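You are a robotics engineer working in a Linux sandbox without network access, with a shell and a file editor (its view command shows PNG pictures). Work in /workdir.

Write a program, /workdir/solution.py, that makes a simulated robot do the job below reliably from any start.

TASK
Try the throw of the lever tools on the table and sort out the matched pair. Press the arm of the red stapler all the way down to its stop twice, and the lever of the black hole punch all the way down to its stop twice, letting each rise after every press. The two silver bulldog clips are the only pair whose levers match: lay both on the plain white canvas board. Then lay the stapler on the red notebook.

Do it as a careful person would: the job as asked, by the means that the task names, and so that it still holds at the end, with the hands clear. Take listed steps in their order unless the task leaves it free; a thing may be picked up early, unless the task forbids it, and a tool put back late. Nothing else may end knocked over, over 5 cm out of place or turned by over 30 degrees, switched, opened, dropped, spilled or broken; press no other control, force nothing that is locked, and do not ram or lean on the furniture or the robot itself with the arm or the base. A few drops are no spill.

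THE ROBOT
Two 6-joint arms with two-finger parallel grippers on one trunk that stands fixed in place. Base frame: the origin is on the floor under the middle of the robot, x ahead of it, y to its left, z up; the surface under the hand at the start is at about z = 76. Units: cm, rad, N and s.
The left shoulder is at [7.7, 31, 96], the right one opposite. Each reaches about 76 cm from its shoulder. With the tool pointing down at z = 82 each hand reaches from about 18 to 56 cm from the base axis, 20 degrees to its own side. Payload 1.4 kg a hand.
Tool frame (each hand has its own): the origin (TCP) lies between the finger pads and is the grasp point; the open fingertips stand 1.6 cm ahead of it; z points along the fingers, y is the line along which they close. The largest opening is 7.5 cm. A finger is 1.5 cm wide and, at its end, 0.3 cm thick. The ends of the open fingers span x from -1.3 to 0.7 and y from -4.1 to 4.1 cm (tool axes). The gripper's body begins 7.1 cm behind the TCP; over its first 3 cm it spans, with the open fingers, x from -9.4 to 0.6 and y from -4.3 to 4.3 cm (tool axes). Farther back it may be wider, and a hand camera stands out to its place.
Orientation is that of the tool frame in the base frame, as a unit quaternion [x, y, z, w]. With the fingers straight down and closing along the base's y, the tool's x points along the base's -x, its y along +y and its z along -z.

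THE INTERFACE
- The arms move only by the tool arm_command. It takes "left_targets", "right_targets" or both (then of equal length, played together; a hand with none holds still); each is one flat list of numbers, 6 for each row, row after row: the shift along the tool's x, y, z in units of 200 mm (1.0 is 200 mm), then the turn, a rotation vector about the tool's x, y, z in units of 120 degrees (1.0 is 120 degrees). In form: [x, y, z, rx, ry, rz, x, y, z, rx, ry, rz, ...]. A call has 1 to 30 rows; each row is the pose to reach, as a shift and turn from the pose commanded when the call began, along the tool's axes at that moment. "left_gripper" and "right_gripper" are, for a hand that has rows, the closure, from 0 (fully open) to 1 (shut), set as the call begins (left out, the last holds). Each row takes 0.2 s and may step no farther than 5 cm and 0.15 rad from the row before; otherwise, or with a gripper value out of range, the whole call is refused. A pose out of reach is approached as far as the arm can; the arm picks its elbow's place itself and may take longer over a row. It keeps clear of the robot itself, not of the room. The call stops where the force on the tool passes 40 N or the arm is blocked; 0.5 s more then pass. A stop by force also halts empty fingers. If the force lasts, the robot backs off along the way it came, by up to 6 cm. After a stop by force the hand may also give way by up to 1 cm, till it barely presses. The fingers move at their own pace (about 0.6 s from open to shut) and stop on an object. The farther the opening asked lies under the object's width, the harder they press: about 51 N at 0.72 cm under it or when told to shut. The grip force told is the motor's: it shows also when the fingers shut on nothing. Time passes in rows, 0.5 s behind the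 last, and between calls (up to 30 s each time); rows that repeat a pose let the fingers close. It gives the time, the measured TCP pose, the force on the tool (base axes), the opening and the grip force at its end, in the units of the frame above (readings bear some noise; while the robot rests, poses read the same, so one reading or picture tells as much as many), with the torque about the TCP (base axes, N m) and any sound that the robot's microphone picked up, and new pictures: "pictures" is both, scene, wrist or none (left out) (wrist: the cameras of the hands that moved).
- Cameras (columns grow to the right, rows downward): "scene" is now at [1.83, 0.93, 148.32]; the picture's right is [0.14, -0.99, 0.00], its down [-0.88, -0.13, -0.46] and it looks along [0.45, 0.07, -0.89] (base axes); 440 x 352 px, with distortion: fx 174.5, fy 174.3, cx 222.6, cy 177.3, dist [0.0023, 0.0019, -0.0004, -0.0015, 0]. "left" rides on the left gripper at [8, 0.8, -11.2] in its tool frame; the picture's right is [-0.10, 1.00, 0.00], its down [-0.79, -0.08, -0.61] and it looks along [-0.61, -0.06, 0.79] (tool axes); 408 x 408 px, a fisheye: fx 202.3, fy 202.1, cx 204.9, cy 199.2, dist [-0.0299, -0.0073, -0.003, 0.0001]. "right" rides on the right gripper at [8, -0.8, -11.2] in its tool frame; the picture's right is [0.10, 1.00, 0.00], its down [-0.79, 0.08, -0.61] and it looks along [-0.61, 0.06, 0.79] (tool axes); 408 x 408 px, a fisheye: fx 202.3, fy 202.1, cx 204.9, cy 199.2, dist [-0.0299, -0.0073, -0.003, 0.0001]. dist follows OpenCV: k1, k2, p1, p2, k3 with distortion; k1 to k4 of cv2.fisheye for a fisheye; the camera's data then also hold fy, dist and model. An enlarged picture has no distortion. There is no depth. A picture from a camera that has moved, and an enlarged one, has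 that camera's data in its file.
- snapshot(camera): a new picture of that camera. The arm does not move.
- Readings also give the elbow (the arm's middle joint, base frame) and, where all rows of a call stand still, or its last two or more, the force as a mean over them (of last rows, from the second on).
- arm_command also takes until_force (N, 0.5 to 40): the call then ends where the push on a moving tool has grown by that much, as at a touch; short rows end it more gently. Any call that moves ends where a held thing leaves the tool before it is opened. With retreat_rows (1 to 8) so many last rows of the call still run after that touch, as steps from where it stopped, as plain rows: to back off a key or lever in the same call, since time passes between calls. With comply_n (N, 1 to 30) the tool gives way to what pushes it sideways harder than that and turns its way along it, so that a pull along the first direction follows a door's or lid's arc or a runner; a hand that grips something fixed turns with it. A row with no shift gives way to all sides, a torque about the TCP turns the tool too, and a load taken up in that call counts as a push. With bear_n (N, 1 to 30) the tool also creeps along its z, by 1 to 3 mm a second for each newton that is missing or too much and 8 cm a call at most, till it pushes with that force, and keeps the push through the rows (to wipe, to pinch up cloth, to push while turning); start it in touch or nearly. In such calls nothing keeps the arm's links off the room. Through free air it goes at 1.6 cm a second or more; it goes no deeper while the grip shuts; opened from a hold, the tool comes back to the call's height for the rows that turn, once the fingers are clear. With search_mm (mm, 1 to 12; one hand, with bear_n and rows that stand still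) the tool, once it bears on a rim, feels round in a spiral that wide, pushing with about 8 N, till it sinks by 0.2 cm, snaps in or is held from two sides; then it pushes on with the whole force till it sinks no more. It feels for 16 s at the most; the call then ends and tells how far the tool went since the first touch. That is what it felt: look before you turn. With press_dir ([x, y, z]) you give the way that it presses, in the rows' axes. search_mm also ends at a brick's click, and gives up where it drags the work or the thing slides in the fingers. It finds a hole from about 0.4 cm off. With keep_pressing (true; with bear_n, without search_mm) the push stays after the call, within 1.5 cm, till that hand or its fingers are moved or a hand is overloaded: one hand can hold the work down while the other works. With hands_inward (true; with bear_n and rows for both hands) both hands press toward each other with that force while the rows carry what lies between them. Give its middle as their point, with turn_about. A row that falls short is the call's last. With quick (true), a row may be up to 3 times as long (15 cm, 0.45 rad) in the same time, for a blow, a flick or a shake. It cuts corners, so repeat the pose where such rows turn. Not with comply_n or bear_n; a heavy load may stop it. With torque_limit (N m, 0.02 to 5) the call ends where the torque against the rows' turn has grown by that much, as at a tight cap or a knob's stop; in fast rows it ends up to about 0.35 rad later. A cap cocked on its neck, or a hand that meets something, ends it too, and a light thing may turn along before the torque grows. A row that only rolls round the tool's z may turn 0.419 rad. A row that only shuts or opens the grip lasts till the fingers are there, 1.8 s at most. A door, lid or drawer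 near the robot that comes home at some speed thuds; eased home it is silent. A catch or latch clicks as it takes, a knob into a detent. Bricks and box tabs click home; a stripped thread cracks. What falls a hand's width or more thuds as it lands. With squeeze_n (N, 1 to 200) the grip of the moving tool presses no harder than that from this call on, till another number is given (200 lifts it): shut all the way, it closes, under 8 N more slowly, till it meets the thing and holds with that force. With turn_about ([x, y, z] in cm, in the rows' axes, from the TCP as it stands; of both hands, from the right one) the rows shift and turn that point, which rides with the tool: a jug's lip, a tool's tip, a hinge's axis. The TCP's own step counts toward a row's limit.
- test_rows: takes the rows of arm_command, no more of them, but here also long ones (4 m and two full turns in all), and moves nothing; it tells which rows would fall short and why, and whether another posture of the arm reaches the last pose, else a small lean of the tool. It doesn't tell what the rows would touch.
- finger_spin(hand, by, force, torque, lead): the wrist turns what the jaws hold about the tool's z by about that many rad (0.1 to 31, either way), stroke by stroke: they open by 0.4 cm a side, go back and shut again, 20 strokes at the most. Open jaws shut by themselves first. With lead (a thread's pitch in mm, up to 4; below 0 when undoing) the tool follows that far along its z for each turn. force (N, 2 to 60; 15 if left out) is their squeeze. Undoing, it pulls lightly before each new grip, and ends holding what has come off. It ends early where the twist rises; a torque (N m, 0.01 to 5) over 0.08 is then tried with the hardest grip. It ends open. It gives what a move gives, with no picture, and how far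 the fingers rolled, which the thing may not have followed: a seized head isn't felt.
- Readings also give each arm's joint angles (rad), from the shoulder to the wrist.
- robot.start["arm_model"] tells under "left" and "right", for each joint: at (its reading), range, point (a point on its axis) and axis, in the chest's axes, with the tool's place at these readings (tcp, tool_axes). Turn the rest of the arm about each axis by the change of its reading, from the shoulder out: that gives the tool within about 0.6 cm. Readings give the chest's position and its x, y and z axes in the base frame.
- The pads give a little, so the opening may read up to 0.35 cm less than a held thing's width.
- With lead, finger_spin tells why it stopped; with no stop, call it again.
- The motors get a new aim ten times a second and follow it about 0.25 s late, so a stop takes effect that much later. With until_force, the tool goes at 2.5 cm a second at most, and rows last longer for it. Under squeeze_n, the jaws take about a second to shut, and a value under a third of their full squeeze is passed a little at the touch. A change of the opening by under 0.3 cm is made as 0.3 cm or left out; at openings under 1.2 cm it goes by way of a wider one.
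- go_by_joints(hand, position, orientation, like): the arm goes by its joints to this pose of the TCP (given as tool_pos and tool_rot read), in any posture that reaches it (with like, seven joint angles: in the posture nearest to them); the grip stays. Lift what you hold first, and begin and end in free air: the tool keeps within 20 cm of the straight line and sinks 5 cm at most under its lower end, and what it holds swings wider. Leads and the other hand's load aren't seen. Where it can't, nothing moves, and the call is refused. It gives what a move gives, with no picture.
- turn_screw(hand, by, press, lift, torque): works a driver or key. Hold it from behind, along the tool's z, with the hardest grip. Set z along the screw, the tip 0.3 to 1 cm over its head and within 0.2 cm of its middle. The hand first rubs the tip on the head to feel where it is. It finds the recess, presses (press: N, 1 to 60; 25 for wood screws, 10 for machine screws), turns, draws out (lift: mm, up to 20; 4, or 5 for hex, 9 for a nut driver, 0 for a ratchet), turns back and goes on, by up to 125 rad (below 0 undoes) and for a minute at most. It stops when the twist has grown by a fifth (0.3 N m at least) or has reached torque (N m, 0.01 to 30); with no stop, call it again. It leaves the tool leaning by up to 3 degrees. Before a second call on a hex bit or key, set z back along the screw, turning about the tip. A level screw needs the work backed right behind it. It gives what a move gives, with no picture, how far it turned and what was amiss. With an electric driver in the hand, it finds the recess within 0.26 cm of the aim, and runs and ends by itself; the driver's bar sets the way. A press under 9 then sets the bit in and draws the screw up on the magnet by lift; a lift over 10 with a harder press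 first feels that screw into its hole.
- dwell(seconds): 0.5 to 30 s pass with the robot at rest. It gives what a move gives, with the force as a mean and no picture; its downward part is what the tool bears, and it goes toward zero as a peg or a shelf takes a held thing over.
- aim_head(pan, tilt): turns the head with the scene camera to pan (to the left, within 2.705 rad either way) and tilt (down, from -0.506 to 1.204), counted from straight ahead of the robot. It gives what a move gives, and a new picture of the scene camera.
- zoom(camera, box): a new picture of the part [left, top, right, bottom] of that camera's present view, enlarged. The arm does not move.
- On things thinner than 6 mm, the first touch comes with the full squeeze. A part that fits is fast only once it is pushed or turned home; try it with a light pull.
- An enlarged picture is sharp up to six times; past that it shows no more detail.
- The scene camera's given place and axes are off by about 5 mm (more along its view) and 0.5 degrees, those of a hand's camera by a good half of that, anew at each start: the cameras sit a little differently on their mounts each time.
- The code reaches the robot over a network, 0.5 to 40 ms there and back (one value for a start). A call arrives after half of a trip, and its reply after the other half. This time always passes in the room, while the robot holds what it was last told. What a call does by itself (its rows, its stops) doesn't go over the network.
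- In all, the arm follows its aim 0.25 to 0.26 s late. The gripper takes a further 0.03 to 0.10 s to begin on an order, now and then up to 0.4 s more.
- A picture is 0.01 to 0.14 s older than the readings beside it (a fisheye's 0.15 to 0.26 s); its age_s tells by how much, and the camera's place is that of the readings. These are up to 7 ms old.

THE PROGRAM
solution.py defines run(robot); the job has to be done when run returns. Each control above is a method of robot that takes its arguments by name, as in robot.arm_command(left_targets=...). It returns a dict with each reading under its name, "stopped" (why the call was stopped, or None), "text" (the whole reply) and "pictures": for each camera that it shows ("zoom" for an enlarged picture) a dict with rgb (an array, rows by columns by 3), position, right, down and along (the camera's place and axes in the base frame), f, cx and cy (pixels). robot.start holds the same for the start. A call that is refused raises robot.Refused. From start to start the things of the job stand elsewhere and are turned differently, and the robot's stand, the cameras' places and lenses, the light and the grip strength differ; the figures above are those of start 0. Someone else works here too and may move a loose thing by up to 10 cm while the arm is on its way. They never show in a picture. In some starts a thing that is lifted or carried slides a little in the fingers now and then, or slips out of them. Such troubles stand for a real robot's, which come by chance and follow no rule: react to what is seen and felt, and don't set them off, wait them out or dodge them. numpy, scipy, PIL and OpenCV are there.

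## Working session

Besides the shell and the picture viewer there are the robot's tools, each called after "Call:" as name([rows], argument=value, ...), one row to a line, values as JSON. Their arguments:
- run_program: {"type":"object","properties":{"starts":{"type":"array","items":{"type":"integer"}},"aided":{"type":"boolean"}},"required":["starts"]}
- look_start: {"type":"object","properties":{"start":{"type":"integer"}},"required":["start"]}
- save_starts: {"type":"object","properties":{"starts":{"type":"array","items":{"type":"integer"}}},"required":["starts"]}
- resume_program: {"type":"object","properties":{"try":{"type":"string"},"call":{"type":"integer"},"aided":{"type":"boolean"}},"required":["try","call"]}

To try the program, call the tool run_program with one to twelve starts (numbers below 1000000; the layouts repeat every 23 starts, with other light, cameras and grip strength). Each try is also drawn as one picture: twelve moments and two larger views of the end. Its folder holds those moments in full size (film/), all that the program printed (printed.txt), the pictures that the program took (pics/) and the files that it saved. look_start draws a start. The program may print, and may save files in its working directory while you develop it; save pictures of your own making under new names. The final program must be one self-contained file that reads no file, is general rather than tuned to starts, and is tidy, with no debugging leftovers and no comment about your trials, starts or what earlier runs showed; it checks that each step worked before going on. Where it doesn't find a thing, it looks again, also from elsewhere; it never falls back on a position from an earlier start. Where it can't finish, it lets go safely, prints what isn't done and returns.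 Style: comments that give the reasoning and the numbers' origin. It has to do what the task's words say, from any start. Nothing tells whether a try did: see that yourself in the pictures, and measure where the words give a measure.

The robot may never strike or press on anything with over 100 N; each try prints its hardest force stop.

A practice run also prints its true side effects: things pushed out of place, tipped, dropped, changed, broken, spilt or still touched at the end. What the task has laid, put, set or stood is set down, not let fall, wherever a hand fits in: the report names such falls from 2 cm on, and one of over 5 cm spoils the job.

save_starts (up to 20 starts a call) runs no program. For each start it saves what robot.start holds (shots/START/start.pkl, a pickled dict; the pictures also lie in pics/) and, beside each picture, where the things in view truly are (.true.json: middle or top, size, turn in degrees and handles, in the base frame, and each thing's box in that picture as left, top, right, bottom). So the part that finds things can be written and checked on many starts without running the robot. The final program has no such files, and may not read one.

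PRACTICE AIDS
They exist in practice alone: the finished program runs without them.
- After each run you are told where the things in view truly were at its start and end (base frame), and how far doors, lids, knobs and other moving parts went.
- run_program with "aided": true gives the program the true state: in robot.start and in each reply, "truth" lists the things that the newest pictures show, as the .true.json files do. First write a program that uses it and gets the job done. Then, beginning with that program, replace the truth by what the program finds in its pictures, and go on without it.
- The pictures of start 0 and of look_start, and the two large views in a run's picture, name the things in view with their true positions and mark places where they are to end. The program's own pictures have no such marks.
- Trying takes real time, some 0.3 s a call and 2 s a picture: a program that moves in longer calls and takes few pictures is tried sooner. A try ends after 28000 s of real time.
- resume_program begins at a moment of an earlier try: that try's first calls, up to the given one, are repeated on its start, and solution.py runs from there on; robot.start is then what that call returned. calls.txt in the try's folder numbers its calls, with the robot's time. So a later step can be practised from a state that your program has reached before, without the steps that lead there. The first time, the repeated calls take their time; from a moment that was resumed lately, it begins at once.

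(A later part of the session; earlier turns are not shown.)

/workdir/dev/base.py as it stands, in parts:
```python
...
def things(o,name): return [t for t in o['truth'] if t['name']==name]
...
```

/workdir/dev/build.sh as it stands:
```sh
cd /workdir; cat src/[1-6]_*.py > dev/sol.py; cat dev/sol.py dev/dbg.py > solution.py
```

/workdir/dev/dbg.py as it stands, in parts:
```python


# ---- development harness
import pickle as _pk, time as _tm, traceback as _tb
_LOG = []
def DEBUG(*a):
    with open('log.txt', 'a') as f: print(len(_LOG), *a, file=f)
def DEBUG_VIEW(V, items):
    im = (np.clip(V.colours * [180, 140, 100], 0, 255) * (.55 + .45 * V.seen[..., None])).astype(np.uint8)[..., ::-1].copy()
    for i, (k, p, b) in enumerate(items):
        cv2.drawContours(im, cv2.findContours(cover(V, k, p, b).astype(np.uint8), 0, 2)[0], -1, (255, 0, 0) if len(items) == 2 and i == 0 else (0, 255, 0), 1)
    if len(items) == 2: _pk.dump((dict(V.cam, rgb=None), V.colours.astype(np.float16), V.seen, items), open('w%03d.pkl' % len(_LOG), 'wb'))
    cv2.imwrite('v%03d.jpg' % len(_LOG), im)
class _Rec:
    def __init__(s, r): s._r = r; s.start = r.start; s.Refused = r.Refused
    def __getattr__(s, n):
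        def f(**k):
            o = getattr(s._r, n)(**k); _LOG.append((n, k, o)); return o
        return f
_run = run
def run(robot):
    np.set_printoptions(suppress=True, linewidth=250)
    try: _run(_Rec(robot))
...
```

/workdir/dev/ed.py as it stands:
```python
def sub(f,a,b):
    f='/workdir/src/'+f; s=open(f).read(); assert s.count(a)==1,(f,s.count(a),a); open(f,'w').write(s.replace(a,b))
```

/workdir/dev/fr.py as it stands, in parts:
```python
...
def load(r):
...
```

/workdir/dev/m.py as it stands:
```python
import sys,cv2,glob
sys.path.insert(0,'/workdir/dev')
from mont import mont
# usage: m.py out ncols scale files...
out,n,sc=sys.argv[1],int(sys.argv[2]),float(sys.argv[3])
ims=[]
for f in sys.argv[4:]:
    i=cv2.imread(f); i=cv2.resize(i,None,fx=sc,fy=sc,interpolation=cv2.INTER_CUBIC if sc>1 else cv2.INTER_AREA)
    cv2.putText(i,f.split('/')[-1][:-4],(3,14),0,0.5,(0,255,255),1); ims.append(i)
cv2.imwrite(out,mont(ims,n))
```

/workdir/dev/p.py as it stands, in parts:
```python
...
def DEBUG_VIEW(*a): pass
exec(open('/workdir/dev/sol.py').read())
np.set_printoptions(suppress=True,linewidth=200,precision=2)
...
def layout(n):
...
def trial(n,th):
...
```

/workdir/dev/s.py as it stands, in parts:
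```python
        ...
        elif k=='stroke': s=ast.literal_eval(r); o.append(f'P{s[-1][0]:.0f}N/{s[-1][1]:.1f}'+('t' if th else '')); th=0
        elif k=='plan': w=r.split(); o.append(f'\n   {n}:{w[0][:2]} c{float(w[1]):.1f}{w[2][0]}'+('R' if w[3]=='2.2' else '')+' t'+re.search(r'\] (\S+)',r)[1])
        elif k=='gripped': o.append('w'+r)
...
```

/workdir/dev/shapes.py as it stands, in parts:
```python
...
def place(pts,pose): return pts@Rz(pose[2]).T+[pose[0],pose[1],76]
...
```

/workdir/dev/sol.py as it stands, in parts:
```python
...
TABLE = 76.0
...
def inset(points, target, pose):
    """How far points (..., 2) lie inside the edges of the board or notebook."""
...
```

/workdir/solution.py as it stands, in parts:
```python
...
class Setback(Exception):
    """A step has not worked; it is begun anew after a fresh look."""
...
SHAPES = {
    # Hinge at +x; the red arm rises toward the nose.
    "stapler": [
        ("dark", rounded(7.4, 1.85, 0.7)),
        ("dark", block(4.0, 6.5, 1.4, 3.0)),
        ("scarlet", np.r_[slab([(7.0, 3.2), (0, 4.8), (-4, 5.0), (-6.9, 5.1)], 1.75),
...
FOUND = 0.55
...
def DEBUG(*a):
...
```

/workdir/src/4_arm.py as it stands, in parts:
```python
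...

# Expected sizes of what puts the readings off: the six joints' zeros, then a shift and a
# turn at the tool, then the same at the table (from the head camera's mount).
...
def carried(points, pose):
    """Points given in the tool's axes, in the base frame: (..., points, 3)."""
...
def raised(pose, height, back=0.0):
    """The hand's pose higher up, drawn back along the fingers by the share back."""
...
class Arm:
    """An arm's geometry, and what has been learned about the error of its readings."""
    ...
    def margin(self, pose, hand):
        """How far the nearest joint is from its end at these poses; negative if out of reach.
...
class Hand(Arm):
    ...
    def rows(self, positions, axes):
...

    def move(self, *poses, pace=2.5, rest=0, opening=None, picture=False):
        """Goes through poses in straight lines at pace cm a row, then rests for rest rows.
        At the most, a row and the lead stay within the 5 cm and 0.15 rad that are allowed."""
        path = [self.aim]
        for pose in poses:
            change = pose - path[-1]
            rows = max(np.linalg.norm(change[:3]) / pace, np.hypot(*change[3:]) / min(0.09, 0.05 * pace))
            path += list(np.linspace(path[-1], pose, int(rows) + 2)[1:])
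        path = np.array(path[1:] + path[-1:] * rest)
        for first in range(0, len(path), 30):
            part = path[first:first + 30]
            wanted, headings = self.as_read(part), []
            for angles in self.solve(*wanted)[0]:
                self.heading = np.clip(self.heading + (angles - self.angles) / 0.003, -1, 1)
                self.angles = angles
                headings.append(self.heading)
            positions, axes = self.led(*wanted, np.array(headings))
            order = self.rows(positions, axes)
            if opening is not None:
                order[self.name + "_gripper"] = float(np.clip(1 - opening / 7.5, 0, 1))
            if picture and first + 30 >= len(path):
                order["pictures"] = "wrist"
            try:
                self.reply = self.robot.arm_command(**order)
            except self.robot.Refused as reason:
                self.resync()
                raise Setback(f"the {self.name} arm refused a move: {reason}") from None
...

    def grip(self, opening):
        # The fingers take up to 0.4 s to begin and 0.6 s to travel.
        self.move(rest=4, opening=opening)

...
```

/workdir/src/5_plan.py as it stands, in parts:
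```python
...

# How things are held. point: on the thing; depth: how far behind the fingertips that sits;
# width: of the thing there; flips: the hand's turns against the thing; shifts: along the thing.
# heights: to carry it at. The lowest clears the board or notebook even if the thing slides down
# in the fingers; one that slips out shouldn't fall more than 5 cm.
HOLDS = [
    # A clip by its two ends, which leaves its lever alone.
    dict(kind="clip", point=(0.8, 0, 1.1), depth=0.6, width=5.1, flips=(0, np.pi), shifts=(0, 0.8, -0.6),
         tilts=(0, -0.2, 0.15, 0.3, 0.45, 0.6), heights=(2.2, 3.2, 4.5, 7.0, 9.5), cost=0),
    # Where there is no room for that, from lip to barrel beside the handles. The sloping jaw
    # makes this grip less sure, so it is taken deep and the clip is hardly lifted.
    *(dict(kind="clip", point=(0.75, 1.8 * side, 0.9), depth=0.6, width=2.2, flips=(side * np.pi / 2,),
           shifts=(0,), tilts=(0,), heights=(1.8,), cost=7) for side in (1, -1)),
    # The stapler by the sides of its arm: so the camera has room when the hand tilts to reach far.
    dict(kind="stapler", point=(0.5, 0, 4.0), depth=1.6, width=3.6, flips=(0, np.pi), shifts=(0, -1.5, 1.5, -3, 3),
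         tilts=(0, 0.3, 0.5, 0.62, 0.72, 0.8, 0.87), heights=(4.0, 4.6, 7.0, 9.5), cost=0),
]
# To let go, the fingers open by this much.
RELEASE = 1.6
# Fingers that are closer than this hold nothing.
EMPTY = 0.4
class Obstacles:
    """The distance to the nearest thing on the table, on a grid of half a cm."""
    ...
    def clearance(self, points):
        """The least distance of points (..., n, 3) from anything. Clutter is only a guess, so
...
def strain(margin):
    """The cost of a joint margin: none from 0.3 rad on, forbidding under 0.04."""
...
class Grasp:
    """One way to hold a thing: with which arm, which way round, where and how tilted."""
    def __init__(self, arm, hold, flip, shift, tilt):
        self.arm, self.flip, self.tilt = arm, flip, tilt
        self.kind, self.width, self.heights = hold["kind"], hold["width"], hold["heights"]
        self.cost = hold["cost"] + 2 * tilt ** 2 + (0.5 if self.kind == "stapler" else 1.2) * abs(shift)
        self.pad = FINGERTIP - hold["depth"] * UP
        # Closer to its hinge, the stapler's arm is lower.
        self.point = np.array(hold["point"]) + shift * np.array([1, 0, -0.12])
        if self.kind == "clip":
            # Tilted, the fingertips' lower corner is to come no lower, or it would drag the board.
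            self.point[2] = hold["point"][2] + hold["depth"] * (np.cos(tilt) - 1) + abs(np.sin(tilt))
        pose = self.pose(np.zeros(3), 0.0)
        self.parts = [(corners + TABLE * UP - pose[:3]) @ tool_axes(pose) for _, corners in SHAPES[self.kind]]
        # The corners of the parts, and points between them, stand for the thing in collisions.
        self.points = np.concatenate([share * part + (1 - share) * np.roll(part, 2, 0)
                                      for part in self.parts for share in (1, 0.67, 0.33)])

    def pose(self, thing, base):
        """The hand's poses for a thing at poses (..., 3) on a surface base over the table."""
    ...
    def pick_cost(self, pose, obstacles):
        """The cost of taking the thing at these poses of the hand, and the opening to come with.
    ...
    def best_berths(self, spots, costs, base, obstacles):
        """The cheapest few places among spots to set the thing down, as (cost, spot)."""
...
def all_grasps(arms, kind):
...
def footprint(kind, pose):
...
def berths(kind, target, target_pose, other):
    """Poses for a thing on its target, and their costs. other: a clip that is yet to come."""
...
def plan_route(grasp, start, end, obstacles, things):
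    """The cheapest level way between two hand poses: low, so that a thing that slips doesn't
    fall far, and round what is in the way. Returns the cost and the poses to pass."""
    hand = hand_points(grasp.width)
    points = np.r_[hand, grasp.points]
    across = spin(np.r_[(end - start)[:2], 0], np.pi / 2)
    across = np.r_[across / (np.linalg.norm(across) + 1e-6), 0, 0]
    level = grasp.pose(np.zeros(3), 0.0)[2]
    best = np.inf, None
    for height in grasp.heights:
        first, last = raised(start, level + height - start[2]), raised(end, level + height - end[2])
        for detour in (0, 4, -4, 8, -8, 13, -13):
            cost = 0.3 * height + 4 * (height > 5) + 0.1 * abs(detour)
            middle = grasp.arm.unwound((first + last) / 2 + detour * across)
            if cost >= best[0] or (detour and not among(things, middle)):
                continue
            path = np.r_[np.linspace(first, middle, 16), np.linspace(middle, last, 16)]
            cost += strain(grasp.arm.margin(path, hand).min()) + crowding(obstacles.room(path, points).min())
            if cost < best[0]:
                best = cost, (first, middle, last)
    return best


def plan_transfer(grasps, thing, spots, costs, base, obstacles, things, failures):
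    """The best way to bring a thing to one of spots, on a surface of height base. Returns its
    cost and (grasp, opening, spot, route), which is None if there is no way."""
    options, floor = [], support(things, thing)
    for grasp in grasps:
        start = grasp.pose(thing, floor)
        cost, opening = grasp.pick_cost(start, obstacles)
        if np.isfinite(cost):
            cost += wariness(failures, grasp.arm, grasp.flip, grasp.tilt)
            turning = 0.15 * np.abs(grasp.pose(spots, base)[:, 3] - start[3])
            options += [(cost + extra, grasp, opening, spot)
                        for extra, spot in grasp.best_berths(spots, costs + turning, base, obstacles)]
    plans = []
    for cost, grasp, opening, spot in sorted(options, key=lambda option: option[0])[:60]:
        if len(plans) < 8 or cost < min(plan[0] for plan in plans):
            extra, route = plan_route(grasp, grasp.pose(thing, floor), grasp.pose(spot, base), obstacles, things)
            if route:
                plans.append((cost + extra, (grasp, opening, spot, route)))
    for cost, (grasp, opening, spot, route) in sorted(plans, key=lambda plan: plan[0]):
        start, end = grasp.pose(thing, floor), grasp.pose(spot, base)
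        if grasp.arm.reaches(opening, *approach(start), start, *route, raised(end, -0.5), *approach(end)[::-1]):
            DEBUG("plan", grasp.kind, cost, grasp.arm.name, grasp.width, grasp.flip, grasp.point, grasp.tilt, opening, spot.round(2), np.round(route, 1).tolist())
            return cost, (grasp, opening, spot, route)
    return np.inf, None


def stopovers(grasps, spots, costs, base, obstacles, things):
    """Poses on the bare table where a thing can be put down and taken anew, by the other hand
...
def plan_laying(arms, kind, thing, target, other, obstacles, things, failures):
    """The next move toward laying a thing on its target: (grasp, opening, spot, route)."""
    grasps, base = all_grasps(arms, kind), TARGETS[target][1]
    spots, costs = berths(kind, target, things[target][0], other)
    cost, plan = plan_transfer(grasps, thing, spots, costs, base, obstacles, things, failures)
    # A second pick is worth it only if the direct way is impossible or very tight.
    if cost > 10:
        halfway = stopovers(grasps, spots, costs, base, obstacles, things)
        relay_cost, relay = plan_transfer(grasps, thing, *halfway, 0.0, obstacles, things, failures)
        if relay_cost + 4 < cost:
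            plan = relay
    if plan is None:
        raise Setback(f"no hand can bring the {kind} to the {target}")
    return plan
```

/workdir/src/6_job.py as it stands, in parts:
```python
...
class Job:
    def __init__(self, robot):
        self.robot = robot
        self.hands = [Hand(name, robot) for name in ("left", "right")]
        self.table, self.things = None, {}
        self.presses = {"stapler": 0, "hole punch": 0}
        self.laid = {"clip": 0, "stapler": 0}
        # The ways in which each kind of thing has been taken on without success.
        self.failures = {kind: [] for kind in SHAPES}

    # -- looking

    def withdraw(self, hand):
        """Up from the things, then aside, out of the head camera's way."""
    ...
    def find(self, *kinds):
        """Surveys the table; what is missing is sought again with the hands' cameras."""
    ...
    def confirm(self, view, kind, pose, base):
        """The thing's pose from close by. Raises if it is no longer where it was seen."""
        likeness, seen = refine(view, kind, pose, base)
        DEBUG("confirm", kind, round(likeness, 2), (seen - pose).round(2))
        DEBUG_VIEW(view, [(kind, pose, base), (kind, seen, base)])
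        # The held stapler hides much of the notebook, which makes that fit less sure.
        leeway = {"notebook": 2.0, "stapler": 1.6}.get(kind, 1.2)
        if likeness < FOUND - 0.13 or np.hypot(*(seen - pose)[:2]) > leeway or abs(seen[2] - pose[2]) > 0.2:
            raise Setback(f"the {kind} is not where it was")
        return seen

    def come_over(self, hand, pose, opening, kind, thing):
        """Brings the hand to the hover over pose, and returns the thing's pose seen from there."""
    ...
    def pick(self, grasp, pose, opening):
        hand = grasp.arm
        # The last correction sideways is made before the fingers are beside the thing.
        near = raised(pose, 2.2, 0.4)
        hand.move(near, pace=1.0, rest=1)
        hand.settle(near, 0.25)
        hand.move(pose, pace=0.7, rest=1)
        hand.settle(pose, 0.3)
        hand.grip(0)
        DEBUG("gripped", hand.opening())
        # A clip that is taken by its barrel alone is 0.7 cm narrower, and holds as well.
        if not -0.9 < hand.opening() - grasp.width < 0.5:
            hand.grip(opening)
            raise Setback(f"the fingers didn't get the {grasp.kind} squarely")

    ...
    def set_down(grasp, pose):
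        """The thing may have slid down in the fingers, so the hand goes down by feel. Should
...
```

View /workdir/pics/x.jpg

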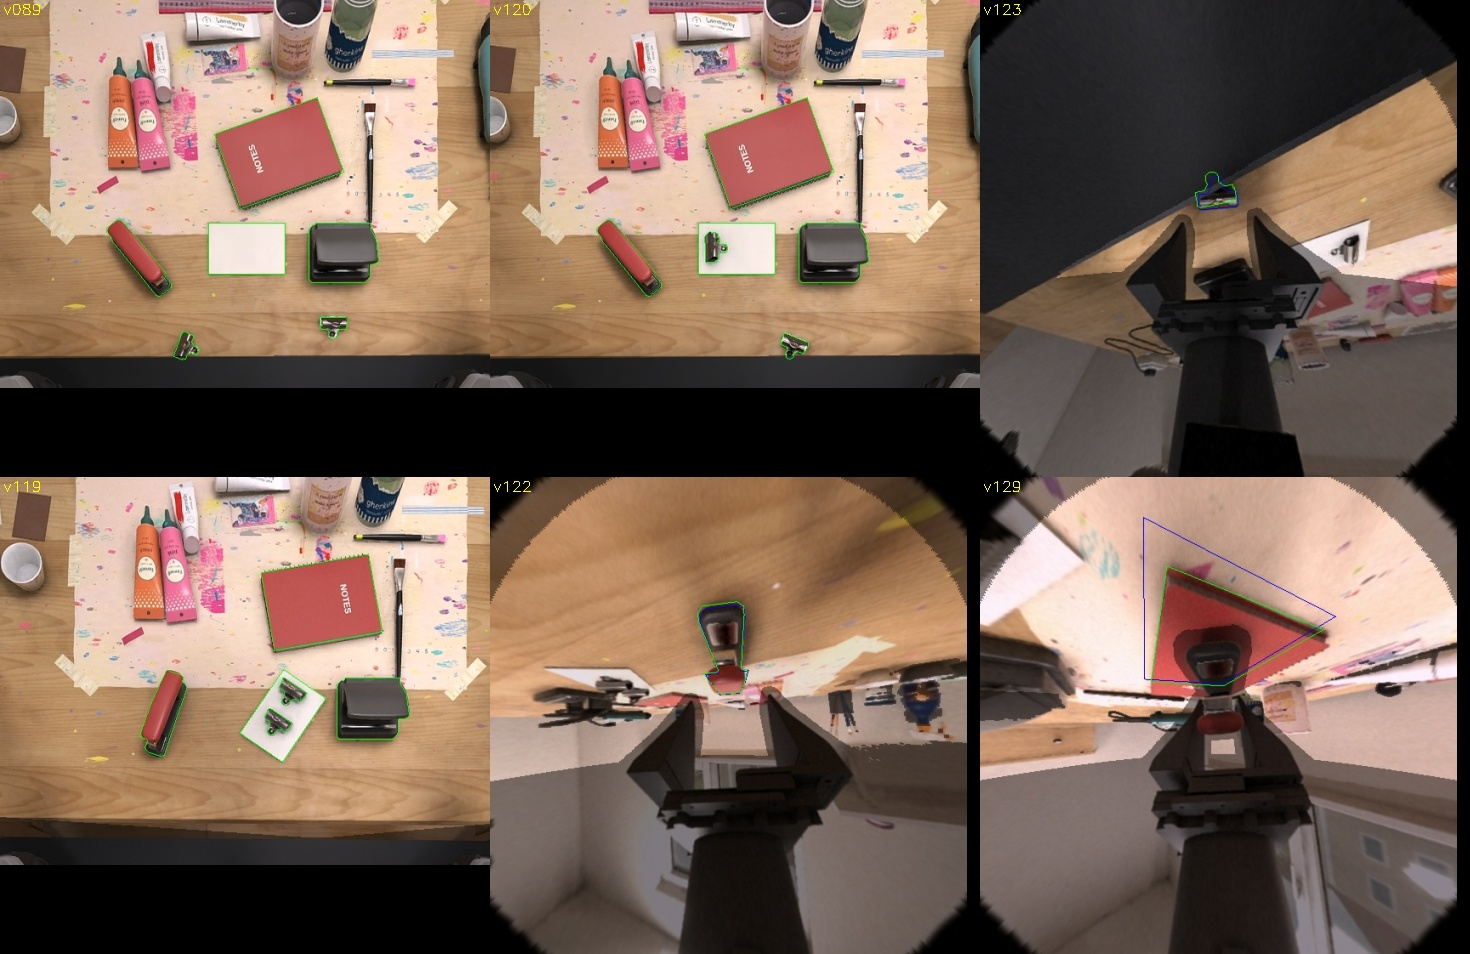

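```bash
cd /workdir; cat > /tmp/e.py <<'EOF'
import sys,re; sys.path.insert(0,'/workdir/dev')
from ed import sub
sub('4_arm.py','def move(self, *poses, pace=2.5, rest=0, opening=None, picture=False):','def move(self, *poses, pace=2.5, rest=0, opening=None, picture=False, **options):')
sub('4_arm.py','order = self.rows(positions, axes)\n','order = {**self.rows(positions, axes), **options}\n')
sub('4_arm.py','''    def grip(self, opening):
        # The fingers take up to 0.4 s to begin and 0.6 s to travel.
        self.move(rest=4, opening=opening)''','''    def grip(self, opening, squeeze=FULL_SQUEEZE):
        # The fingers take up to 0.4 s to begin and 0.6 s to travel.
        self.move(rest=4, opening=opening, squeeze_n=squeeze)''')
sub('4_arm.py','''# Expected sizes of what puts''','''# As squeeze_n, this lifts the limit on the grip.
FULL_SQUEEZE = 200

# Expected sizes of what puts''')
sub('5_plan.py','''heights=(2.2, 3.2, 4.5, 7.0, 9.5), cost=0)''','''heights=(2.2, 3.2, 4.5, 7.0, 9.5), squeeze=FULL_SQUEEZE, cost=0)''')
sub('5_plan.py','''heights=(1.8,), cost=7)''','''heights=(1.8,), squeeze=7, cost=7)''')
sub('5_plan.py','''heights=(4.0, 4.6, 7.0, 9.5), cost=0)''','''heights=(4.0, 4.6, 7.0, 9.5), squeeze=FULL_SQUEEZE, cost=0)''')
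sub('5_plan.py','''    # makes this grip less sure, so it is taken deep and the clip is hardly lifted.''','''    # is a wedge, so this grip is deep and gentle, and the clip is hardly lifted.''')
sub('5_plan.py','''self.kind, self.width, self.heights = hold["kind"], hold["width"], hold["heights"]''','''self.kind, self.width, self.heights, self.squeeze = (hold[key] for key in ("kind", "width", "heights", "squeeze"))''')
sub('6_job.py','        hand.grip(0)\n','        hand.grip(0, grasp.squeeze)\n')
sub('6_job.py','''        self.failures = {kind: [] for kind in SHAPES}
''','''        self.failures = {kind: [] for kind in SHAPES}
        # The places at which a close look has not borne out the map.
        self.doubted = []
''')
sub('6_job.py','''        leeway = {"notebook": 2.0, "stapler": 1.6}.get(kind, 1.2)
        if likeness < FOUND - 0.13 or np.hypot(*(seen - pose)[:2]) > leeway or abs(seen[2] - pose[2]) > 0.2:
            raise Setback(f"the {kind} is not where it was")
        return seen
''','''        leeway = {"notebook": 2.8, "stapler": 1.6}.get(kind, 1.2)
        if likeness > FOUND - 0.13 and np.hypot(*(seen - pose)[:2]) < leeway and abs(seen[2] - pose[2]) < 0.2:
            return seen
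        # If two new maps have shown the thing in the same place, it is the close view that misleads.
        if sum(np.hypot(*(pose - old)[:2]) < 0.6 for old in self.doubted) >= 2:
            return pose
        self.doubted.append(pose)
        raise Setback(f"the {kind} is not where it was")
''')
EOF
python3 /tmp/e.py; sh dev/build.sh
cat >> solution.py <<'EOF'

HOLDS[:] = HOLDS[1:]
def _run(robot):
    job = Job(robot)
    job.presses = {k: 2 for k in job.presses}
    job.find(*SHAPES)
    for rep in range(3):
      for i in range(2):
        try:
            thing = job.things['clip'][i]
            obstacles = Obstacles(job.table, job.things, without=thing)
            opts = [(*g.pick_cost(g.pose(thing, 0.0), obstacles), g) for g in all_grasps(job.hands, 'clip')]
            cost, opening, grasp = min(opts, key=lambda o: o[0])
            if not np.isfinite(cost): continue
            grasp.squeeze = (7, 15, 4)[rep]
            hand = grasp.arm
            seen = job.come_over(hand, grasp.pose(thing, 0.0), opening, 'clip', thing)
            start = grasp.pose(seen, 0.0)
            job.pick(grasp, start, opening)
            hand.move(raised(start, 1.8), pace=1.0, rest=3)
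            DEBUG("gripped", hand.opening())
            hand.move(raised(start, 1.8) + (1, 0, 0, 0, 0), pace=1.0, rest=8)
            DEBUG("gripped", hand.opening())
            robot.zoom(camera=hand.name, box=[130, 130, 280, 280])
            job.set_down(grasp, start)
        except Setback as e: DEBUG("SETBACK", e)
        for h in job.hands: job.withdraw(h)
      job.find(*SHAPES)
EOF
```

```text
(no output)
```

Call:
run_program(starts=[103,65], aided=true)

```text
start 103: the program ran to its end; ended at 158 s after 70 calls; force stops 0; side effects: none; picture: runs/020_start103/film.png
truly, at the start (base frame, cm): stapler arm middle [37.0, 20.4, 80.2], turned to -0.0 degrees (shut 0.0, open 9.0); hole punch lever middle [36.9, -18.0, 81.8], turned to -0.0 degrees (shut 0.0, open 16.0); bulldog clip middle [21.2, 9.8, 76.8], turned 89.0 degrees; white canvas board middle [39.5, -0.1, 76.2], turned 0.0 degrees; bulldog clip middle [24.0, -16.9, 76.8], turned -2.0 degrees; stapler middle [36.9, 20.3, 77.7], turned 39.0 degrees; spare journal middle [57.3, -6.5, 76.7], turned 19.0 degrees; clip lever middle [25.2, -16.9, 77.3], turned to -31.0 degrees (shut -31.0, open 30.0); hole punch middle [38.0, -18.0, 78.0], turned -90.0 degrees; clip lever middle [21.2, 11.0, 77.3], turned to -31.0 degrees (shut -31.0, open 30.0); wide flat brush middle [54.7, -24.1, 76.7], turned 0.0 degrees; ribbon offcut middle [52.3, 27.1, 76.2], its own corners [[50.5, 28.8, 76.2], [52.8, 24.9, 76.2], [54.1, 25.5, 76.2], [51.8, 29.3, 76.2]], 100% lying open; large pink paint tube middle [63.2, 18.7, 77.4], turned -82.0 degrees; large peach paint tube middle [63.6, 24.0, 77.4], turned -90.0 degrees
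truly, at the end (base frame, cm): stapler arm middle [37.0, 20.4, 80.2], turned to -0.0 degrees (shut 0.0, open 9.0); hole punch lever middle [36.9, -18.0, 81.8], turned to -0.0 degrees (shut 0.0, open 16.0); bulldog clip middle [20.1, 10.4, 76.8], turned 88.0 degrees; white canvas board middle [39.5, -0.1, 76.2], turned 0.0 degrees; bulldog clip middle [22.2, -11.7, 76.8], turned 6.0 degrees; stapler middle [36.9, 20.3, 77.7], turned 39.0 degrees; spare journal middle [57.3, -6.5, 76.7], turned 19.0 degrees; hole punch middle [38.0, -18.0, 78.0], turned -90.0 degrees; clip lever middle [23.4, -11.6, 77.3], turned to -31.0 degrees (shut -31.0, open 30.0); clip lever middle [20.1, 11.6, 77.3], turned to -31.0 degrees (shut -31.0, open 30.0); ribbon offcut middle [52.3, 27.1, 76.2], its own corners [[50.5, 28.8, 76.2], [52.8, 24.9, 76.2], [54.1, 25.5, 76.2], [51.8, 29.3, 76.2]], 100% lying open; wide flat brush middle [54.7, -24.1, 76.7], turned 0.0 degrees; large white paint tube middle [52.8, 66.6, 77.3], turned -91.0 degrees; white mixing dish middle [63.5, 47.0, 77.7], turned -90.0 degrees
truly, parts that move: stapler arm turns from 0 (shut) to 9 (open) degrees: -0 at the start, -0 to -0 on the way, -0 at the end; hole punch lever turns from 0 (shut) to 16 (open) degrees: -0 at the start, -0 to -0 on the way, -0 at the end; clip lever turns from -31 (shut) to 30 (open) degrees: -31 at the start, -31 to -31 on the way, -31 at the end; clip lever turns from -31 (shut) to 30 (open) degrees: -31 at the start, -31 to -31 on the way, -31 at the end; clip lever turns from -31 (shut) to 30 (open) degrees: -31 at the start, -31 to -31 on the way, -31 at the end; clip lever turns from -31 (shut) to 30 (open) degrees: -31 at the start, -31 to -31 on the way, -31 at the end;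 clip lever turns from -31 (shut) to 30 (open) degrees: -31 at the start, -31 to -31 on the way, -31 at the end; clip lever turns from -31 (shut) to 30 (open) degrees: -31 at the start, -31 to -31 on the way, -31 at the end

start 65: the program ran to its end; ended at 134 s after 72 calls; force stops 0; side effects: none; picture: runs/020_start65/film.png
truly, at the start (base frame, cm): stapler arm middle [39.8, 24.1, 80.1], turned to -0.0 degrees (shut 0.0, open 9.0); hole punch lever middle [41.9, -18.0, 81.8], turned to -0.0 degrees (shut 0.0, open 16.0); bulldog clip middle [24.8, -1.3, 76.8], turned -117.0 degrees; white canvas board middle [41.8, -0.4, 76.1], turned -179.0 degrees; bulldog clip middle [25.6, -16.7, 76.8], turned 120.0 degrees; stapler middle [39.7, 24.1, 77.6], turned 19.0 degrees; spare journal middle [62.1, -6.4, 76.7], turned 1.0 degrees; clip lever middle [25.0, -15.7, 77.3], turned to -31.0 degrees (shut -31.0, open 30.0); hole punch middle [43.0, -18.0, 78.0], turned -90.0 degrees; clip lever middle [24.3, -2.3, 77.3], turned to -31.0 degrees (shut -31.0, open 30.0); wide flat brush middle [59.7, -24.1, 76.7], turned 0.0 degrees; ribbon offcut middle [57.3, 27.1, 76.2], its own corners [[55.5, 28.8, 76.2], [57.8, 24.9, 76.2], [59.1, 25.5, 76.2], [56.8, 29.3, 76.2]], 100% lying open
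truly, at the end (base frame, cm): stapler arm middle [39.8, 24.1, 80.1], turned to -0.0 degrees (shut 0.0, open 9.0); hole punch lever middle [41.9, -18.0, 81.8], turned to -0.0 degrees (shut 0.0, open 16.0); bulldog clip middle [24.8, 0.0, 76.8], turned -117.0 degrees; white canvas board middle [41.8, -0.4, 76.1], turned -179.0 degrees; bulldog clip middle [29.4, -20.9, 76.8], turned 127.0 degrees; stapler middle [39.7, 24.1, 77.6], turned 19.0 degrees; spare journal middle [62.1, -6.4, 76.7], turned 1.0 degrees; clip lever middle [28.7, -19.9, 77.3], turned to -31.0 degrees (shut -31.0, open 30.0); hole punch middle [43.0, -18.0, 78.0], turned -90.0 degrees; ribbon offcut middle [57.3, 27.1, 76.2], its own corners [[55.5, 28.8, 76.2], [57.8, 24.9, 76.2], [59.1, 25.5, 76.2], [56.8, 29.3, 76.2]], 100% lying open
truly, parts that move: stapler arm turns from 0 (shut) to 9 (open) degrees: -0 at the start, -0 to -0 on the way, -0 at the end; hole punch lever turns from 0 (shut) to 16 (open) degrees: -0 at the start, -0 to -0 on the way, -0 at the end; clip lever turns from -31 (shut) to 30 (open) degrees: -31 at the start, -31 to -31 on the way, -31 at the end; clip lever turns from -31 (shut) to 30 (open) degrees: -31 at the start, -31 to -31 on the way, -31 at the end; clip lever turns from -31 (shut) to 30 (open) degrees: -31 at the start, -31 to -31 on the way, -31 at the end; clip lever turns from -31 (shut) to 30 (open) degrees: -31 at the start, -31 to -31 on the way, -31 at the end; clip lever turns from -31 (shut) to 30 (open) degrees: -31 at the start, -31 to -31 on the way, -31 at the end; clip lever turns from -31 (shut) to 30 (open) degrees: -31 at the start, -31 to -31 on the way, -31 at the end
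```

```bash
cd /workdir; python3 dev/s.py '020_*' | cut -c1-1200; for s in 103 65; do grep -B1 -E "gripped" runs/020_start$s/log.txt | grep move | cut -c1-125; grep things runs/020_start$s/log.txt | sed "s/.*'clip'//"; done; F=$(for f in runs/020_start*/pics/*_zoom.json; do python3 - <<EOF
import json
j=json.load(open("$f"))
p=j.get('position') or j.get('pos')
if p[2]<120: print("$f".replace('.json','.png'))
EOF
done); python3 dev/m.py pics/x.jpg 5 0.55 $F
```

```text
020_start103 cl0.6 w2.23 <24:stopped in row 4 (left hand): the held thing left the tool; the commanded pose is now the measured one  []> [24: the left arm stopped: stopped in row 4 (left hand): the held thing left the tool; the commanded pose is now the measured one] cl0.76 w2.48 <32:stopped in row 3 (right hand): the held thing left the tool; the commanded pose is now the measured one  []> [32: the right arm stopped: stopped in row 3 (right hand): the held thing left the tool; the commanded pose is now the measured one] cl0.5 w2.27 <45:stopped in row 3 (left hand): the held thing left the tool; the commanded pose is now the measured one  []> [45: the left arm stopped: stopped in row 3 (left hand): the held thing left the tool; the commanded pose is now the measured one] cl0.1(1.0) [49: the clip is not where it was] cl0.51 w2.25 <63:stopped in row 3 (left hand): the held thing left the tool; the commanded pose is now the measured one  []> [63: the left arm stopped: stopped in row 3 (left hand): the held thing left the tool; the commanded pose is now the measured one]
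020_start65 cl-0.01(0.7) [13: the clip is not where it was] cl0.66 w2.4 w2.4 w2.4 cl0.72 w2.35 w2.35 w2.35 cl0.69 w2.46 <65:stopped in row 5 (left hand): the held thing left the tool; the commanded pose is now the measured one  []> [65: the left arm stopped: stopped in row 5 (left hand): the held thing left the tool; the commanded pose is now the measured one]
23 move left 71.3 [22.37 10.15 77.9   0.    0.  ] err [ 0.02 -0.12  0.01] F [3.1, -1.9, 2.1] w 2.23 None  []
31 move right 91.8 [ 24.77 -15.8   77.9    1.53   0.  ] err [ 0.04 -0.29 -0.19] F [-0.7, 0.7, 0.8] w 2.48 None  []
44 move left 113.3 [21.87 10.45 77.9  -0.    0.  ] err [ 0.04  0.02 -0.07] F [-0.1, 0.0, 3.9] w 2.27 None  []
62 move left 150.2 [21.67 10.65 77.9  -0.    0.  ] err [-0.25 -0.05 -0.01] F [0.0, 1.4, 2.5] w 2.25 None  []
: [[20.77, 9.5, 1.57], [23.77, -17.17, -0.04]]}
: [[20.97, 9.3, 1.57], [23.86, -17.27, 0.0]]}
: [[20.37, 9.7, 1.57], [24.36, -17.67, 0.0]]}
: [[20.27, 9.9, 1.57], [21.83, -12.0, 0.14]]}
: [[19.67, 10.1, 1.53], [21.83, -12.0, 0.14]]}
20 move left 56.6 [25.35 -2.77 77.9  -0.48  0.  ] err [-0.07  0.11 -0.19] F [-2.5, 4.1, 0.9] w 2.4 None  []
21 move left 58.1 [25.35 -2.77 79.7  -0.48  0.  ] err [-0.07  0.1  -0.28] F [0.2, -0.1, -1.9] w 2.4 None  []
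22 move left 60.6 [26.35 -2.77 79.7  -0.48  0.  ] err [ 0.03 -0.16  0.  ] F [-3.5, 3.3, 0.5] w 2.4 None  []
42 move left 91.5 [25.62 -2.28 77.9  -0.45  0.  ] err [-0.01  0.15 -0.1 ] F [1.2, -2.0, 1.2] w 2.35 None  []
43 move left 93.0 [25.62 -2.28 79.7  -0.45  0.  ] err [-0.03  0.27 -0.16] F [0.4, 0.3, -2.2] w 2.35 None  []
44 move left 95.5 [26.62 -2.28 79.7  -0.45  0.  ] err [ 0.    0.14 -0.06] F [-3.3, 3.6, 0.0] w 2.35 None  []
64 move left 124.6 [25.66 -1.97 77.9  -0.45  0.  ] err [ 0.01  0.16 -0.17] F [-0.8, -0.4, 2.9] w 2.46 None  []
: [[25.08, -17.05, 2.09], [24.33, -1.5, 4.27]]}
: [[29.0, -21.17, 2.23], [24.55, -1.05, 4.27]]}
: [[28.92, -21.23, 2.23], [24.72, -0.69, 4.31]]}
: [[29.0, -21.17, 2.23], [24.25, -0.27, 4.27]]}
```

View /workdir/pics/x.jpg

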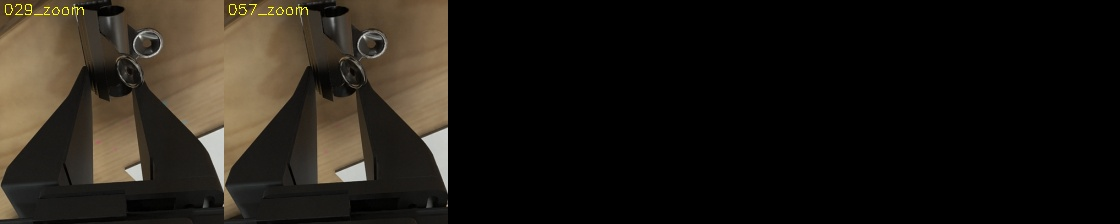

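```bash
cd /workdir; cat > /tmp/e.py <<'EOF'
import sys,re; sys.path.insert(0,'/workdir/dev')
from ed import sub
s=open('/workdir/src/5_plan.py').read()
a=s.index('# How things are held'); b=s.index('# To let go, the fingers')
s=s[:a]+'''# How things are held. point: on the thing; depth: how far behind the fingertips that sits;
# width: of the thing there; flips: the hand's turns against the thing; shifts: along the thing.
# heights: to carry it at. The lowest clears the board or notebook even if the thing slides down
# in the fingers; one that slips out shouldn't fall more than 5 cm.
HOLDS = [
    # A clip by its two ends, which leaves its lever alone.
    dict(kind="clip", point=(0.8, 0, 1.1), depth=0.6, width=5.1, flips=(0, np.pi), shifts=(0, 0.8, -0.6),
         tilts=(0, -0.2, 0.15, 0.3, 0.45, 0.6), heights=(2.2, 3.2, 4.5, 7.0, 9.5)),
    # Where there is no room for that, from lip to barrel beside the handles. The sloping jaw
    # is a wedge, so this grip only serves to slide the clip over the table to a better place.
    *(dict(kind="clip", point=(0.75, 1.6 * side, 1.0), depth=0.6, width=2.4, flips=(side * np.pi / 2,),
           shifts=(0,), tilts=(0,), heights=(0,)) for side in (1, -1)),
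    # The stapler by the sides of its arm: so the camera has room when the hand tilts to reach far.
    dict(kind="stapler", point=(0.5, 0, 4.0), depth=1.6, width=3.6, flips=(0, np.pi), shifts=(0, -1.5, 1.5, -3, 3),
         tilts=(0, 0.3, 0.5, 0.62, 0.72, 0.8, 0.87), heights=(4.0, 4.6, 7.0, 9.5)),
]
# The squeeze for sliding a clip: many times its weight, but too little to flick it away.
GENTLE_SQUEEZE = 7
'''+s[b:]
open('/workdir/src/5_plan.py','w').write(s)
sub('5_plan.py','''self.kind, self.width, self.heights, self.squeeze = (hold[key] for key in ("kind", "width", "heights", "squeeze"))
        self.cost = hold["cost"] + 2 * tilt ** 2''','''self.kind, self.width, self.heights = hold["kind"], hold["width"], hold["heights"]
        self.slides = max(self.heights) == 0
        self.cost = 2 * self.slides + 2 * tilt ** 2''')
sub('6_job.py','hand.grip(0, grasp.squeeze)','hand.grip(0, GENTLE_SQUEEZE if grasp.slides else FULL_SQUEEZE)')
sub('5_plan.py','''            cost += strain(grasp.arm.margin(path, hand).min())''','''            # A thing that is slid would push the board along.
            if grasp.slides and inset(carried(grasp.points, path)[..., :2], "board", things["board"][0]).max() > -0.7:
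                continue
            cost += strain(grasp.arm.margin(path, hand).min())''')
sub('5_plan.py','''            turning = 0.15 * np.abs(grasp.pose(spots, base)[:, 3] - start[3])
            options += [(cost + extra, grasp, opening, spot)
                        for extra, spot in grasp.best_berths(spots, costs + turning, base, obstacles)]''','''            # Little turning is preferred, and a slide is kept short.
            way = grasp.pose(spots, base) - start
            effort = 0.15 * np.abs(way[:, 3]) + 0.3 * grasp.slides * np.hypot(*way.T[:2])
            options += [(cost + extra, grasp, opening, spot)
                        for extra, spot in grasp.best_berths(spots, costs + effort, base, obstacles)]''')
sub('5_plan.py','''    spots, costs = berths(kind, target, things[target][0], other)
    cost, plan = plan_transfer(grasps, thing,''','''    lifting = [grasp for grasp in grasps if not grasp.slides]
    spots, costs = berths(kind, target, things[target][0], other)
    cost, plan = plan_transfer(lifting, thing,''')
sub('5_plan.py','halfway = stopovers(grasps, spots','halfway = stopovers(lifting, spots')
EOF
python3 /tmp/e.py; sh dev/build.sh; sed -i "s/w\[3\]=='2.2'/w[3]=='2.4'/" dev/s.py; export OMP_NUM_THREADS=1; python3 dev/p.py 11 18 5 | cut -c1-300
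cat > dev/mc.py <<'EOF'
# planner Monte Carlo with one clip moved by up to 10 cm
import sys; exec(open('/workdir/dev/p.py').read().split("if __name__")[0])
import io,contextlib
rng=np.random.default_rng(int(sys.argv[1])); bad=0
for it in range(int(sys.argv[2])):
    n=int(rng.integers(23)); th=layout(n); kind=sys.argv[3]
    if any(len(v)<(2 if k=='clip' else 1) for k,v in th.items()): continue
    i=int(rng.integers(len(th[kind]))); old=th[kind][i]; ob=Obstacles(blank,th,old)
    for _ in range(200):
        a=rng.uniform(0,2*np.pi); p=old+np.r_[rng.uniform(4,10)*np.array([np.cos(a),np.sin(a)]),rng.uniform(-.5,.5)]
        fp=footprint(kind,p); fp=np.r_[fp,(fp+p[:2])/2,(fp+np.roll(fp,1,0))/2]
        if p[0]>old[0]*0+ (19.8 if n==11 else 22) and ob.clearance(np.insert(fp,2,TABLE+.3,-1))>1 and inset(fp,'board',th['board'][0]).max()<-.5: break
    th[kind][i]=p
    buf=io.StringIO()
    with contextlib.redirect_stdout(buf): trial(n,th)
    t=buf.getvalue()
    if 'FAIL' in t or 'h7' in t or 'h9' in t or ' lR' in t or ' rR' in t: print(p,t.strip()[:250],flush=True)
EOF
timeout 500 python3 dev/mc.py 1 90 clip
```

```text
11 l0.0 r0.0 | c3.3 lR f-2 x0.75 t0 o4.8 h0.0 RELAY[26.    7.5   2.62] | c0.8 l f3 x0.8 t0 o7.5 h2.2 in2.0 | c1.7 r f0 x0.8 t0.15 o7.5 h3.2 in2.5 | c2.9 l f0 x0.5 t0.72 o7.5 h4.6 in2.4 6s
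18 l0.0 r0.0 | c3.1 l f0 x0.8 t0.6 o6.7 h2.2 in2.0 | c1.0 l f3 x0.8 t0.15 o7.5 h2.2 in2.2 | c14.0/6.8 l f3 x0.5 t0 o7.5 h4.0 RELAY[48.5  17.5   1.57] | c6.9 l f3 x3.5 t0.87 o7.5 h4.0 in0.5 7s
5 l0.0 r0.5 | c1.0 r f0 x0.8 t0.3 o7.5 h2.2 in2.0 | c1.3 r f0 x0.8 t0.15 o7.5 h2.2 in2.2 | c5.0 l f3 x0.5 t0 o7.5 h4.0 RELAY[43.5  12.5   3.14] | c5.6 r f3 x3.5 t0.87 o7.5 h4.0 in1.7 7s
[ 27.04 -25.72   0.37] 11 l0.0 r0.0 | c3.3 lR f-2 x0.75 t0 o4.8 h0.0 RELAY[26.    7.5   2.62] | c0.8 l f3 x0.8 t0 o7.5 h2.2 in2.0 | c7.3 r f0 x0.8 t0.15 o7.5 h9.5 in2.5 | c2.9 l f0 x0.5 t0.72 o7.5 h4.6 in2.4 6s
[ 30.85 -15.25   2.  ] 6 l0.0 r0.0 | c0.8 l f0 x0.8 t0.15 o7.5 h2.2 in2.0 | c7.4 l f3 x0.8 t0.45 o7.5 h7.0 in2.2 | c4.6 l f3 x0.5 t0.72 o7.5 h4.0 in1.7 5s
[ 28.34 -21.47  -0.03] 11 l0.0 r0.0 | c3.3 lR f-2 x0.75 t0 o4.8 h0.0 RELAY[26.    7.5   2.62] | c0.8 l f3 x0.8 t0 o7.5 h2.2 in2.0 | FAIL | c2.9 l f0 x0.5 t0.72 o7.5 h4.6 in2.4 7s
[ 33.75 -13.65   2.51] 6 l0.0 r0.0 | c0.8 l f0 x0.8 t0.15 o7.5 h2.2 in2.0 | c9.5 l f3 x0.8 t0.6 o7.5 h7.0 in2.2 | c4.6 l f3 x0.5 t0.72 o7.5 h4.0 in1.7 5s
[ 34.84 -25.9   -0.64] 15 l0.0 r0.0 | c1.0 l f3 x0.8 t0.3 o7.5 h2.2 in2.0 | FAIL | c2.8 r f0 x0.5 t0.8 o7.5 h4.0 in2.6 4s
[45.22 -3.01  0.16] 9 l0.0 r0.0 | c0.8 l f3 x0.8 t0 o7.5 h2.2 in2.0 | FAIL | c6.8 l f0 x-2.5 t0.87 o7.5 h4.0 in0.5 4s
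```

```bash
cd /workdir; export OMP_NUM_THREADS=1; cat > dev/f.py <<'EOF'
import sys; exec(open('/workdir/dev/p.py').read().split("if __name__")[0])
for n,p in((11,(28.34,-21.47,-.03)),(15,(34.84,-25.9,-.64)),(9,(45.22,-3.01,.16))):
    th=layout(n); p=np.array(p); i=int(np.argmin([np.hypot(*(c-p)[:2]) for c in th['clip']])); th['clip'][i]=p
    print(n,{k:np.round(v,1).tolist() for k,v in th.items()})
    st=pickle.load(open(f'/workdir/shots/{n}/start.pkl','rb')); arms=[Arm(h,st) for h in('left','right')]
    ob=Obstacles(blank,th,p)
    for hold in (HOLDS[0],HOLDS[1],HOLDS[2]):
      o=[]
      for d in (0,.3,-.3,.6,-.6):
        best=min((float(g.pick_cost(g.pose(p,0.),ob)[0]),g.arm.name[0],round(f,1),t) for a in arms for f in hold['flips'] for t in (0,-.2,.15,.3,.45,.6) for s in hold['shifts'] for g in [Grasp(a,hold,f+d,s,t)])
        o.append(f'{d}:{best[0]:.1f}{best[1]}f{best[2]}t{best[3]}')
      print('  ',hold['width'],*o)
EOF
python3 dev/f.py
```

```text
11 {'clip': [[21.2, 9.8, 1.6], [28.3, -21.5, -0.0]], 'notebook': [[57.3, -6.5, 0.3]], 'board': [[39.5, -0.1, 0.0]], 'hole punch': [[38.0, -18.0, 0.0]], 'stapler': [[36.9, 20.3, 0.7]]}
   5.1 0:inflf0t-0.2 0.3:5.0rf0t0.15 -0.3:inflf0t-0.2 0.6:inflf0t-0.2 -0.6:4.8rf3.1t-0.2
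   2.4 0:8.0rf1.6t0.6 0.3:inflf1.6t-0.2 -0.3:8.0rf1.6t0.6 0.6:6.0rf1.6t-0.2 -0.6:7.3rf1.6t0.6
   2.4 0:9.0rf-1.6t-0.2 0.3:7.1lf-1.6t0.45 -0.3:5.5rf-1.6t-0.2 0.6:6.7lf-1.6t0.6 -0.6:inflf-1.6t-0.2
15 {'clip': [[37.1, 17.2, 3.0], [34.8, -25.9, -0.6]], 'notebook': [[61.7, -7.2, 1.6]], 'board': [[33.9, 3.9, -1.9]], 'hole punch': [[43.0, -18.0, 0.0]], 'stapler': [[43.2, 20.7, 1.6]]}
   5.1 0:inflf0t-0.2 0.3:6.1rf0t0.6 -0.3:inflf0t-0.2 0.6:2.4rf0t0.6 -0.6:4.2rf0t0
   2.4 0:2.8rf1.6t0.6 0.3:3.6rf1.6t0.6 -0.3:2.8rf1.6t0.6 0.6:7.7rf1.6t0.6 -0.6:3.6rf1.6t0.6
   2.4 0:inflf-1.6t-0.2 0.3:2.1rf-1.6t-0.2 -0.3:inflf-1.6t-0.2 0.6:2.0rf-1.6t0 -0.6:inflf-1.6t-0.2
9 {'clip': [[38.0, 14.7, 2.2], [45.2, -3.0, 0.2]], 'notebook': [[70.1, 1.2, 0.0]], 'board': [[35.2, 5.0, -0.4]], 'hole punch': [[48.0, -13.0, 0.0]], 'stapler': [[45.6, 23.9, -0.3]]}
   5.1 0:inflf0t-0.2 0.3:inflf0t-0.2 -0.3:inflf0t-0.2 0.6:inflf0t-0.2 -0.6:8.6lf0t0.6
   2.4 0:2.3rf1.6t0.3 0.3:3.1rf1.6t0.3 -0.3:2.3rf1.6t0.15 0.6:2.7rf1.6t-0.2 -0.6:2.1rf1.6t0.15
   2.4 0:3.6lf-1.6t0.6 0.3:5.4lf-1.6t0.6 -0.3:3.6lf-1.6t0.6 0.6:9.7lf-1.6t0.6 -0.6:inflf-1.6t-0.2
```

```bash
cd /workdir; export OMP_NUM_THREADS=1; cat > /tmp/e.py <<'EOF'
import sys,re; sys.path.insert(0,'/workdir/dev')
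from ed import sub
sub('5_plan.py','shifts=(0,), tilts=(0,), heights=(0,))','shifts=(0,), tilts=(0, -0.2, 0.3, 0.6), heights=(0,))')
sub('6_job.py','''        # A clip that is taken by its barrel alone is 0.7 cm narrower, and holds as well.
        if not -0.9 < hand.opening() - grasp.width < 0.5:''','''        # A clip that is taken by its barrel alone is 0.7 cm narrower, and holds as well.
        if not -0.9 < hand.opening() - grasp.width < (1.0 if grasp.slides else 0.5):''')
EOF
python3 /tmp/e.py; sh dev/build.sh; timeout 570 python3 dev/mc.py 1 90 clip | cut -c1-250 | grep -v " 11 .*c1.[0-9] r.*| c2.9"
```

```text
[ 27.04 -25.72   0.37] 11 l0.0 r0.0 | c3.3 lR f-2 x0.75 t0 o4.8 h0.0 RELAY[26.    7.5   2.62] | c0.8 l f3 x0.8 t0 o7.5 h2.2 in2.0 | c7.3 r f0 x0.8 t0.15 o7.5 h9.5 in2.5 | c2.9 l f0 x0.5 t0.72 o7.5 h4.6 in2.4 6s
[ 30.85 -15.25   2.  ] 6 l0.0 r0.0 | c0.8 l f0 x0.8 t0.15 o7.5 h2.2 in2.0 | c7.4 l f3 x0.8 t0.45 o7.5 h7.0 in2.2 | c4.6 l f3 x0.5 t0.72 o7.5 h4.0 in1.7 5s
[ 28.34 -21.47  -0.03] 11 l0.0 r0.0 | c3.3 lR f-2 x0.75 t0 o4.8 h0.0 RELAY[26.    7.5   2.62] | c0.8 l f3 x0.8 t0 o7.5 h2.2 in2.0 | c11.8 rR f2 x0.75 t0.6 o3.4 h0.0 RELAY[ 26.  -22.5   0. ] | c4.1 r f0 x0.20000000000000007 t0.15 o7.5 h3.2 in1.6 | c2.
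[ 33.75 -13.65   2.51] 6 l0.0 r0.0 | c0.8 l f0 x0.8 t0.15 o7.5 h2.2 in2.0 | c9.5 l f3 x0.8 t0.6 o7.5 h7.0 in2.2 | c4.6 l f3 x0.5 t0.72 o7.5 h4.0 in1.7 4s
[ 34.84 -25.9   -0.64] 15 l0.0 r0.0 | c1.0 l f3 x0.8 t0.3 o7.5 h2.2 in2.0 | c7.2 rR f2 x0.75 t0.6 o4.8 h0.0 RELAY[ 33.5  -25.     3.67] | c1.8 r f3 x0.8 t0.15 o7.5 h4.5 in2.2 | c2.8 r f0 x0.5 t0.8 o7.5 h4.0 in2.6 6s
[45.22 -3.01  0.16] 9 l0.0 r0.0 | c0.8 l f3 x0.8 t0 o7.5 h2.2 in2.0 | c3.8 rR f2 x0.75 t0.3 o4.8 h0.0 RELAY[43.5  0.   0. ] | c1.2 r f0 x0.8 t0.3 o7.5 h2.2 in2.2 | c6.8 l f0 x-2.5 t0.87 o7.5 h4.0 in0.5 5s
```

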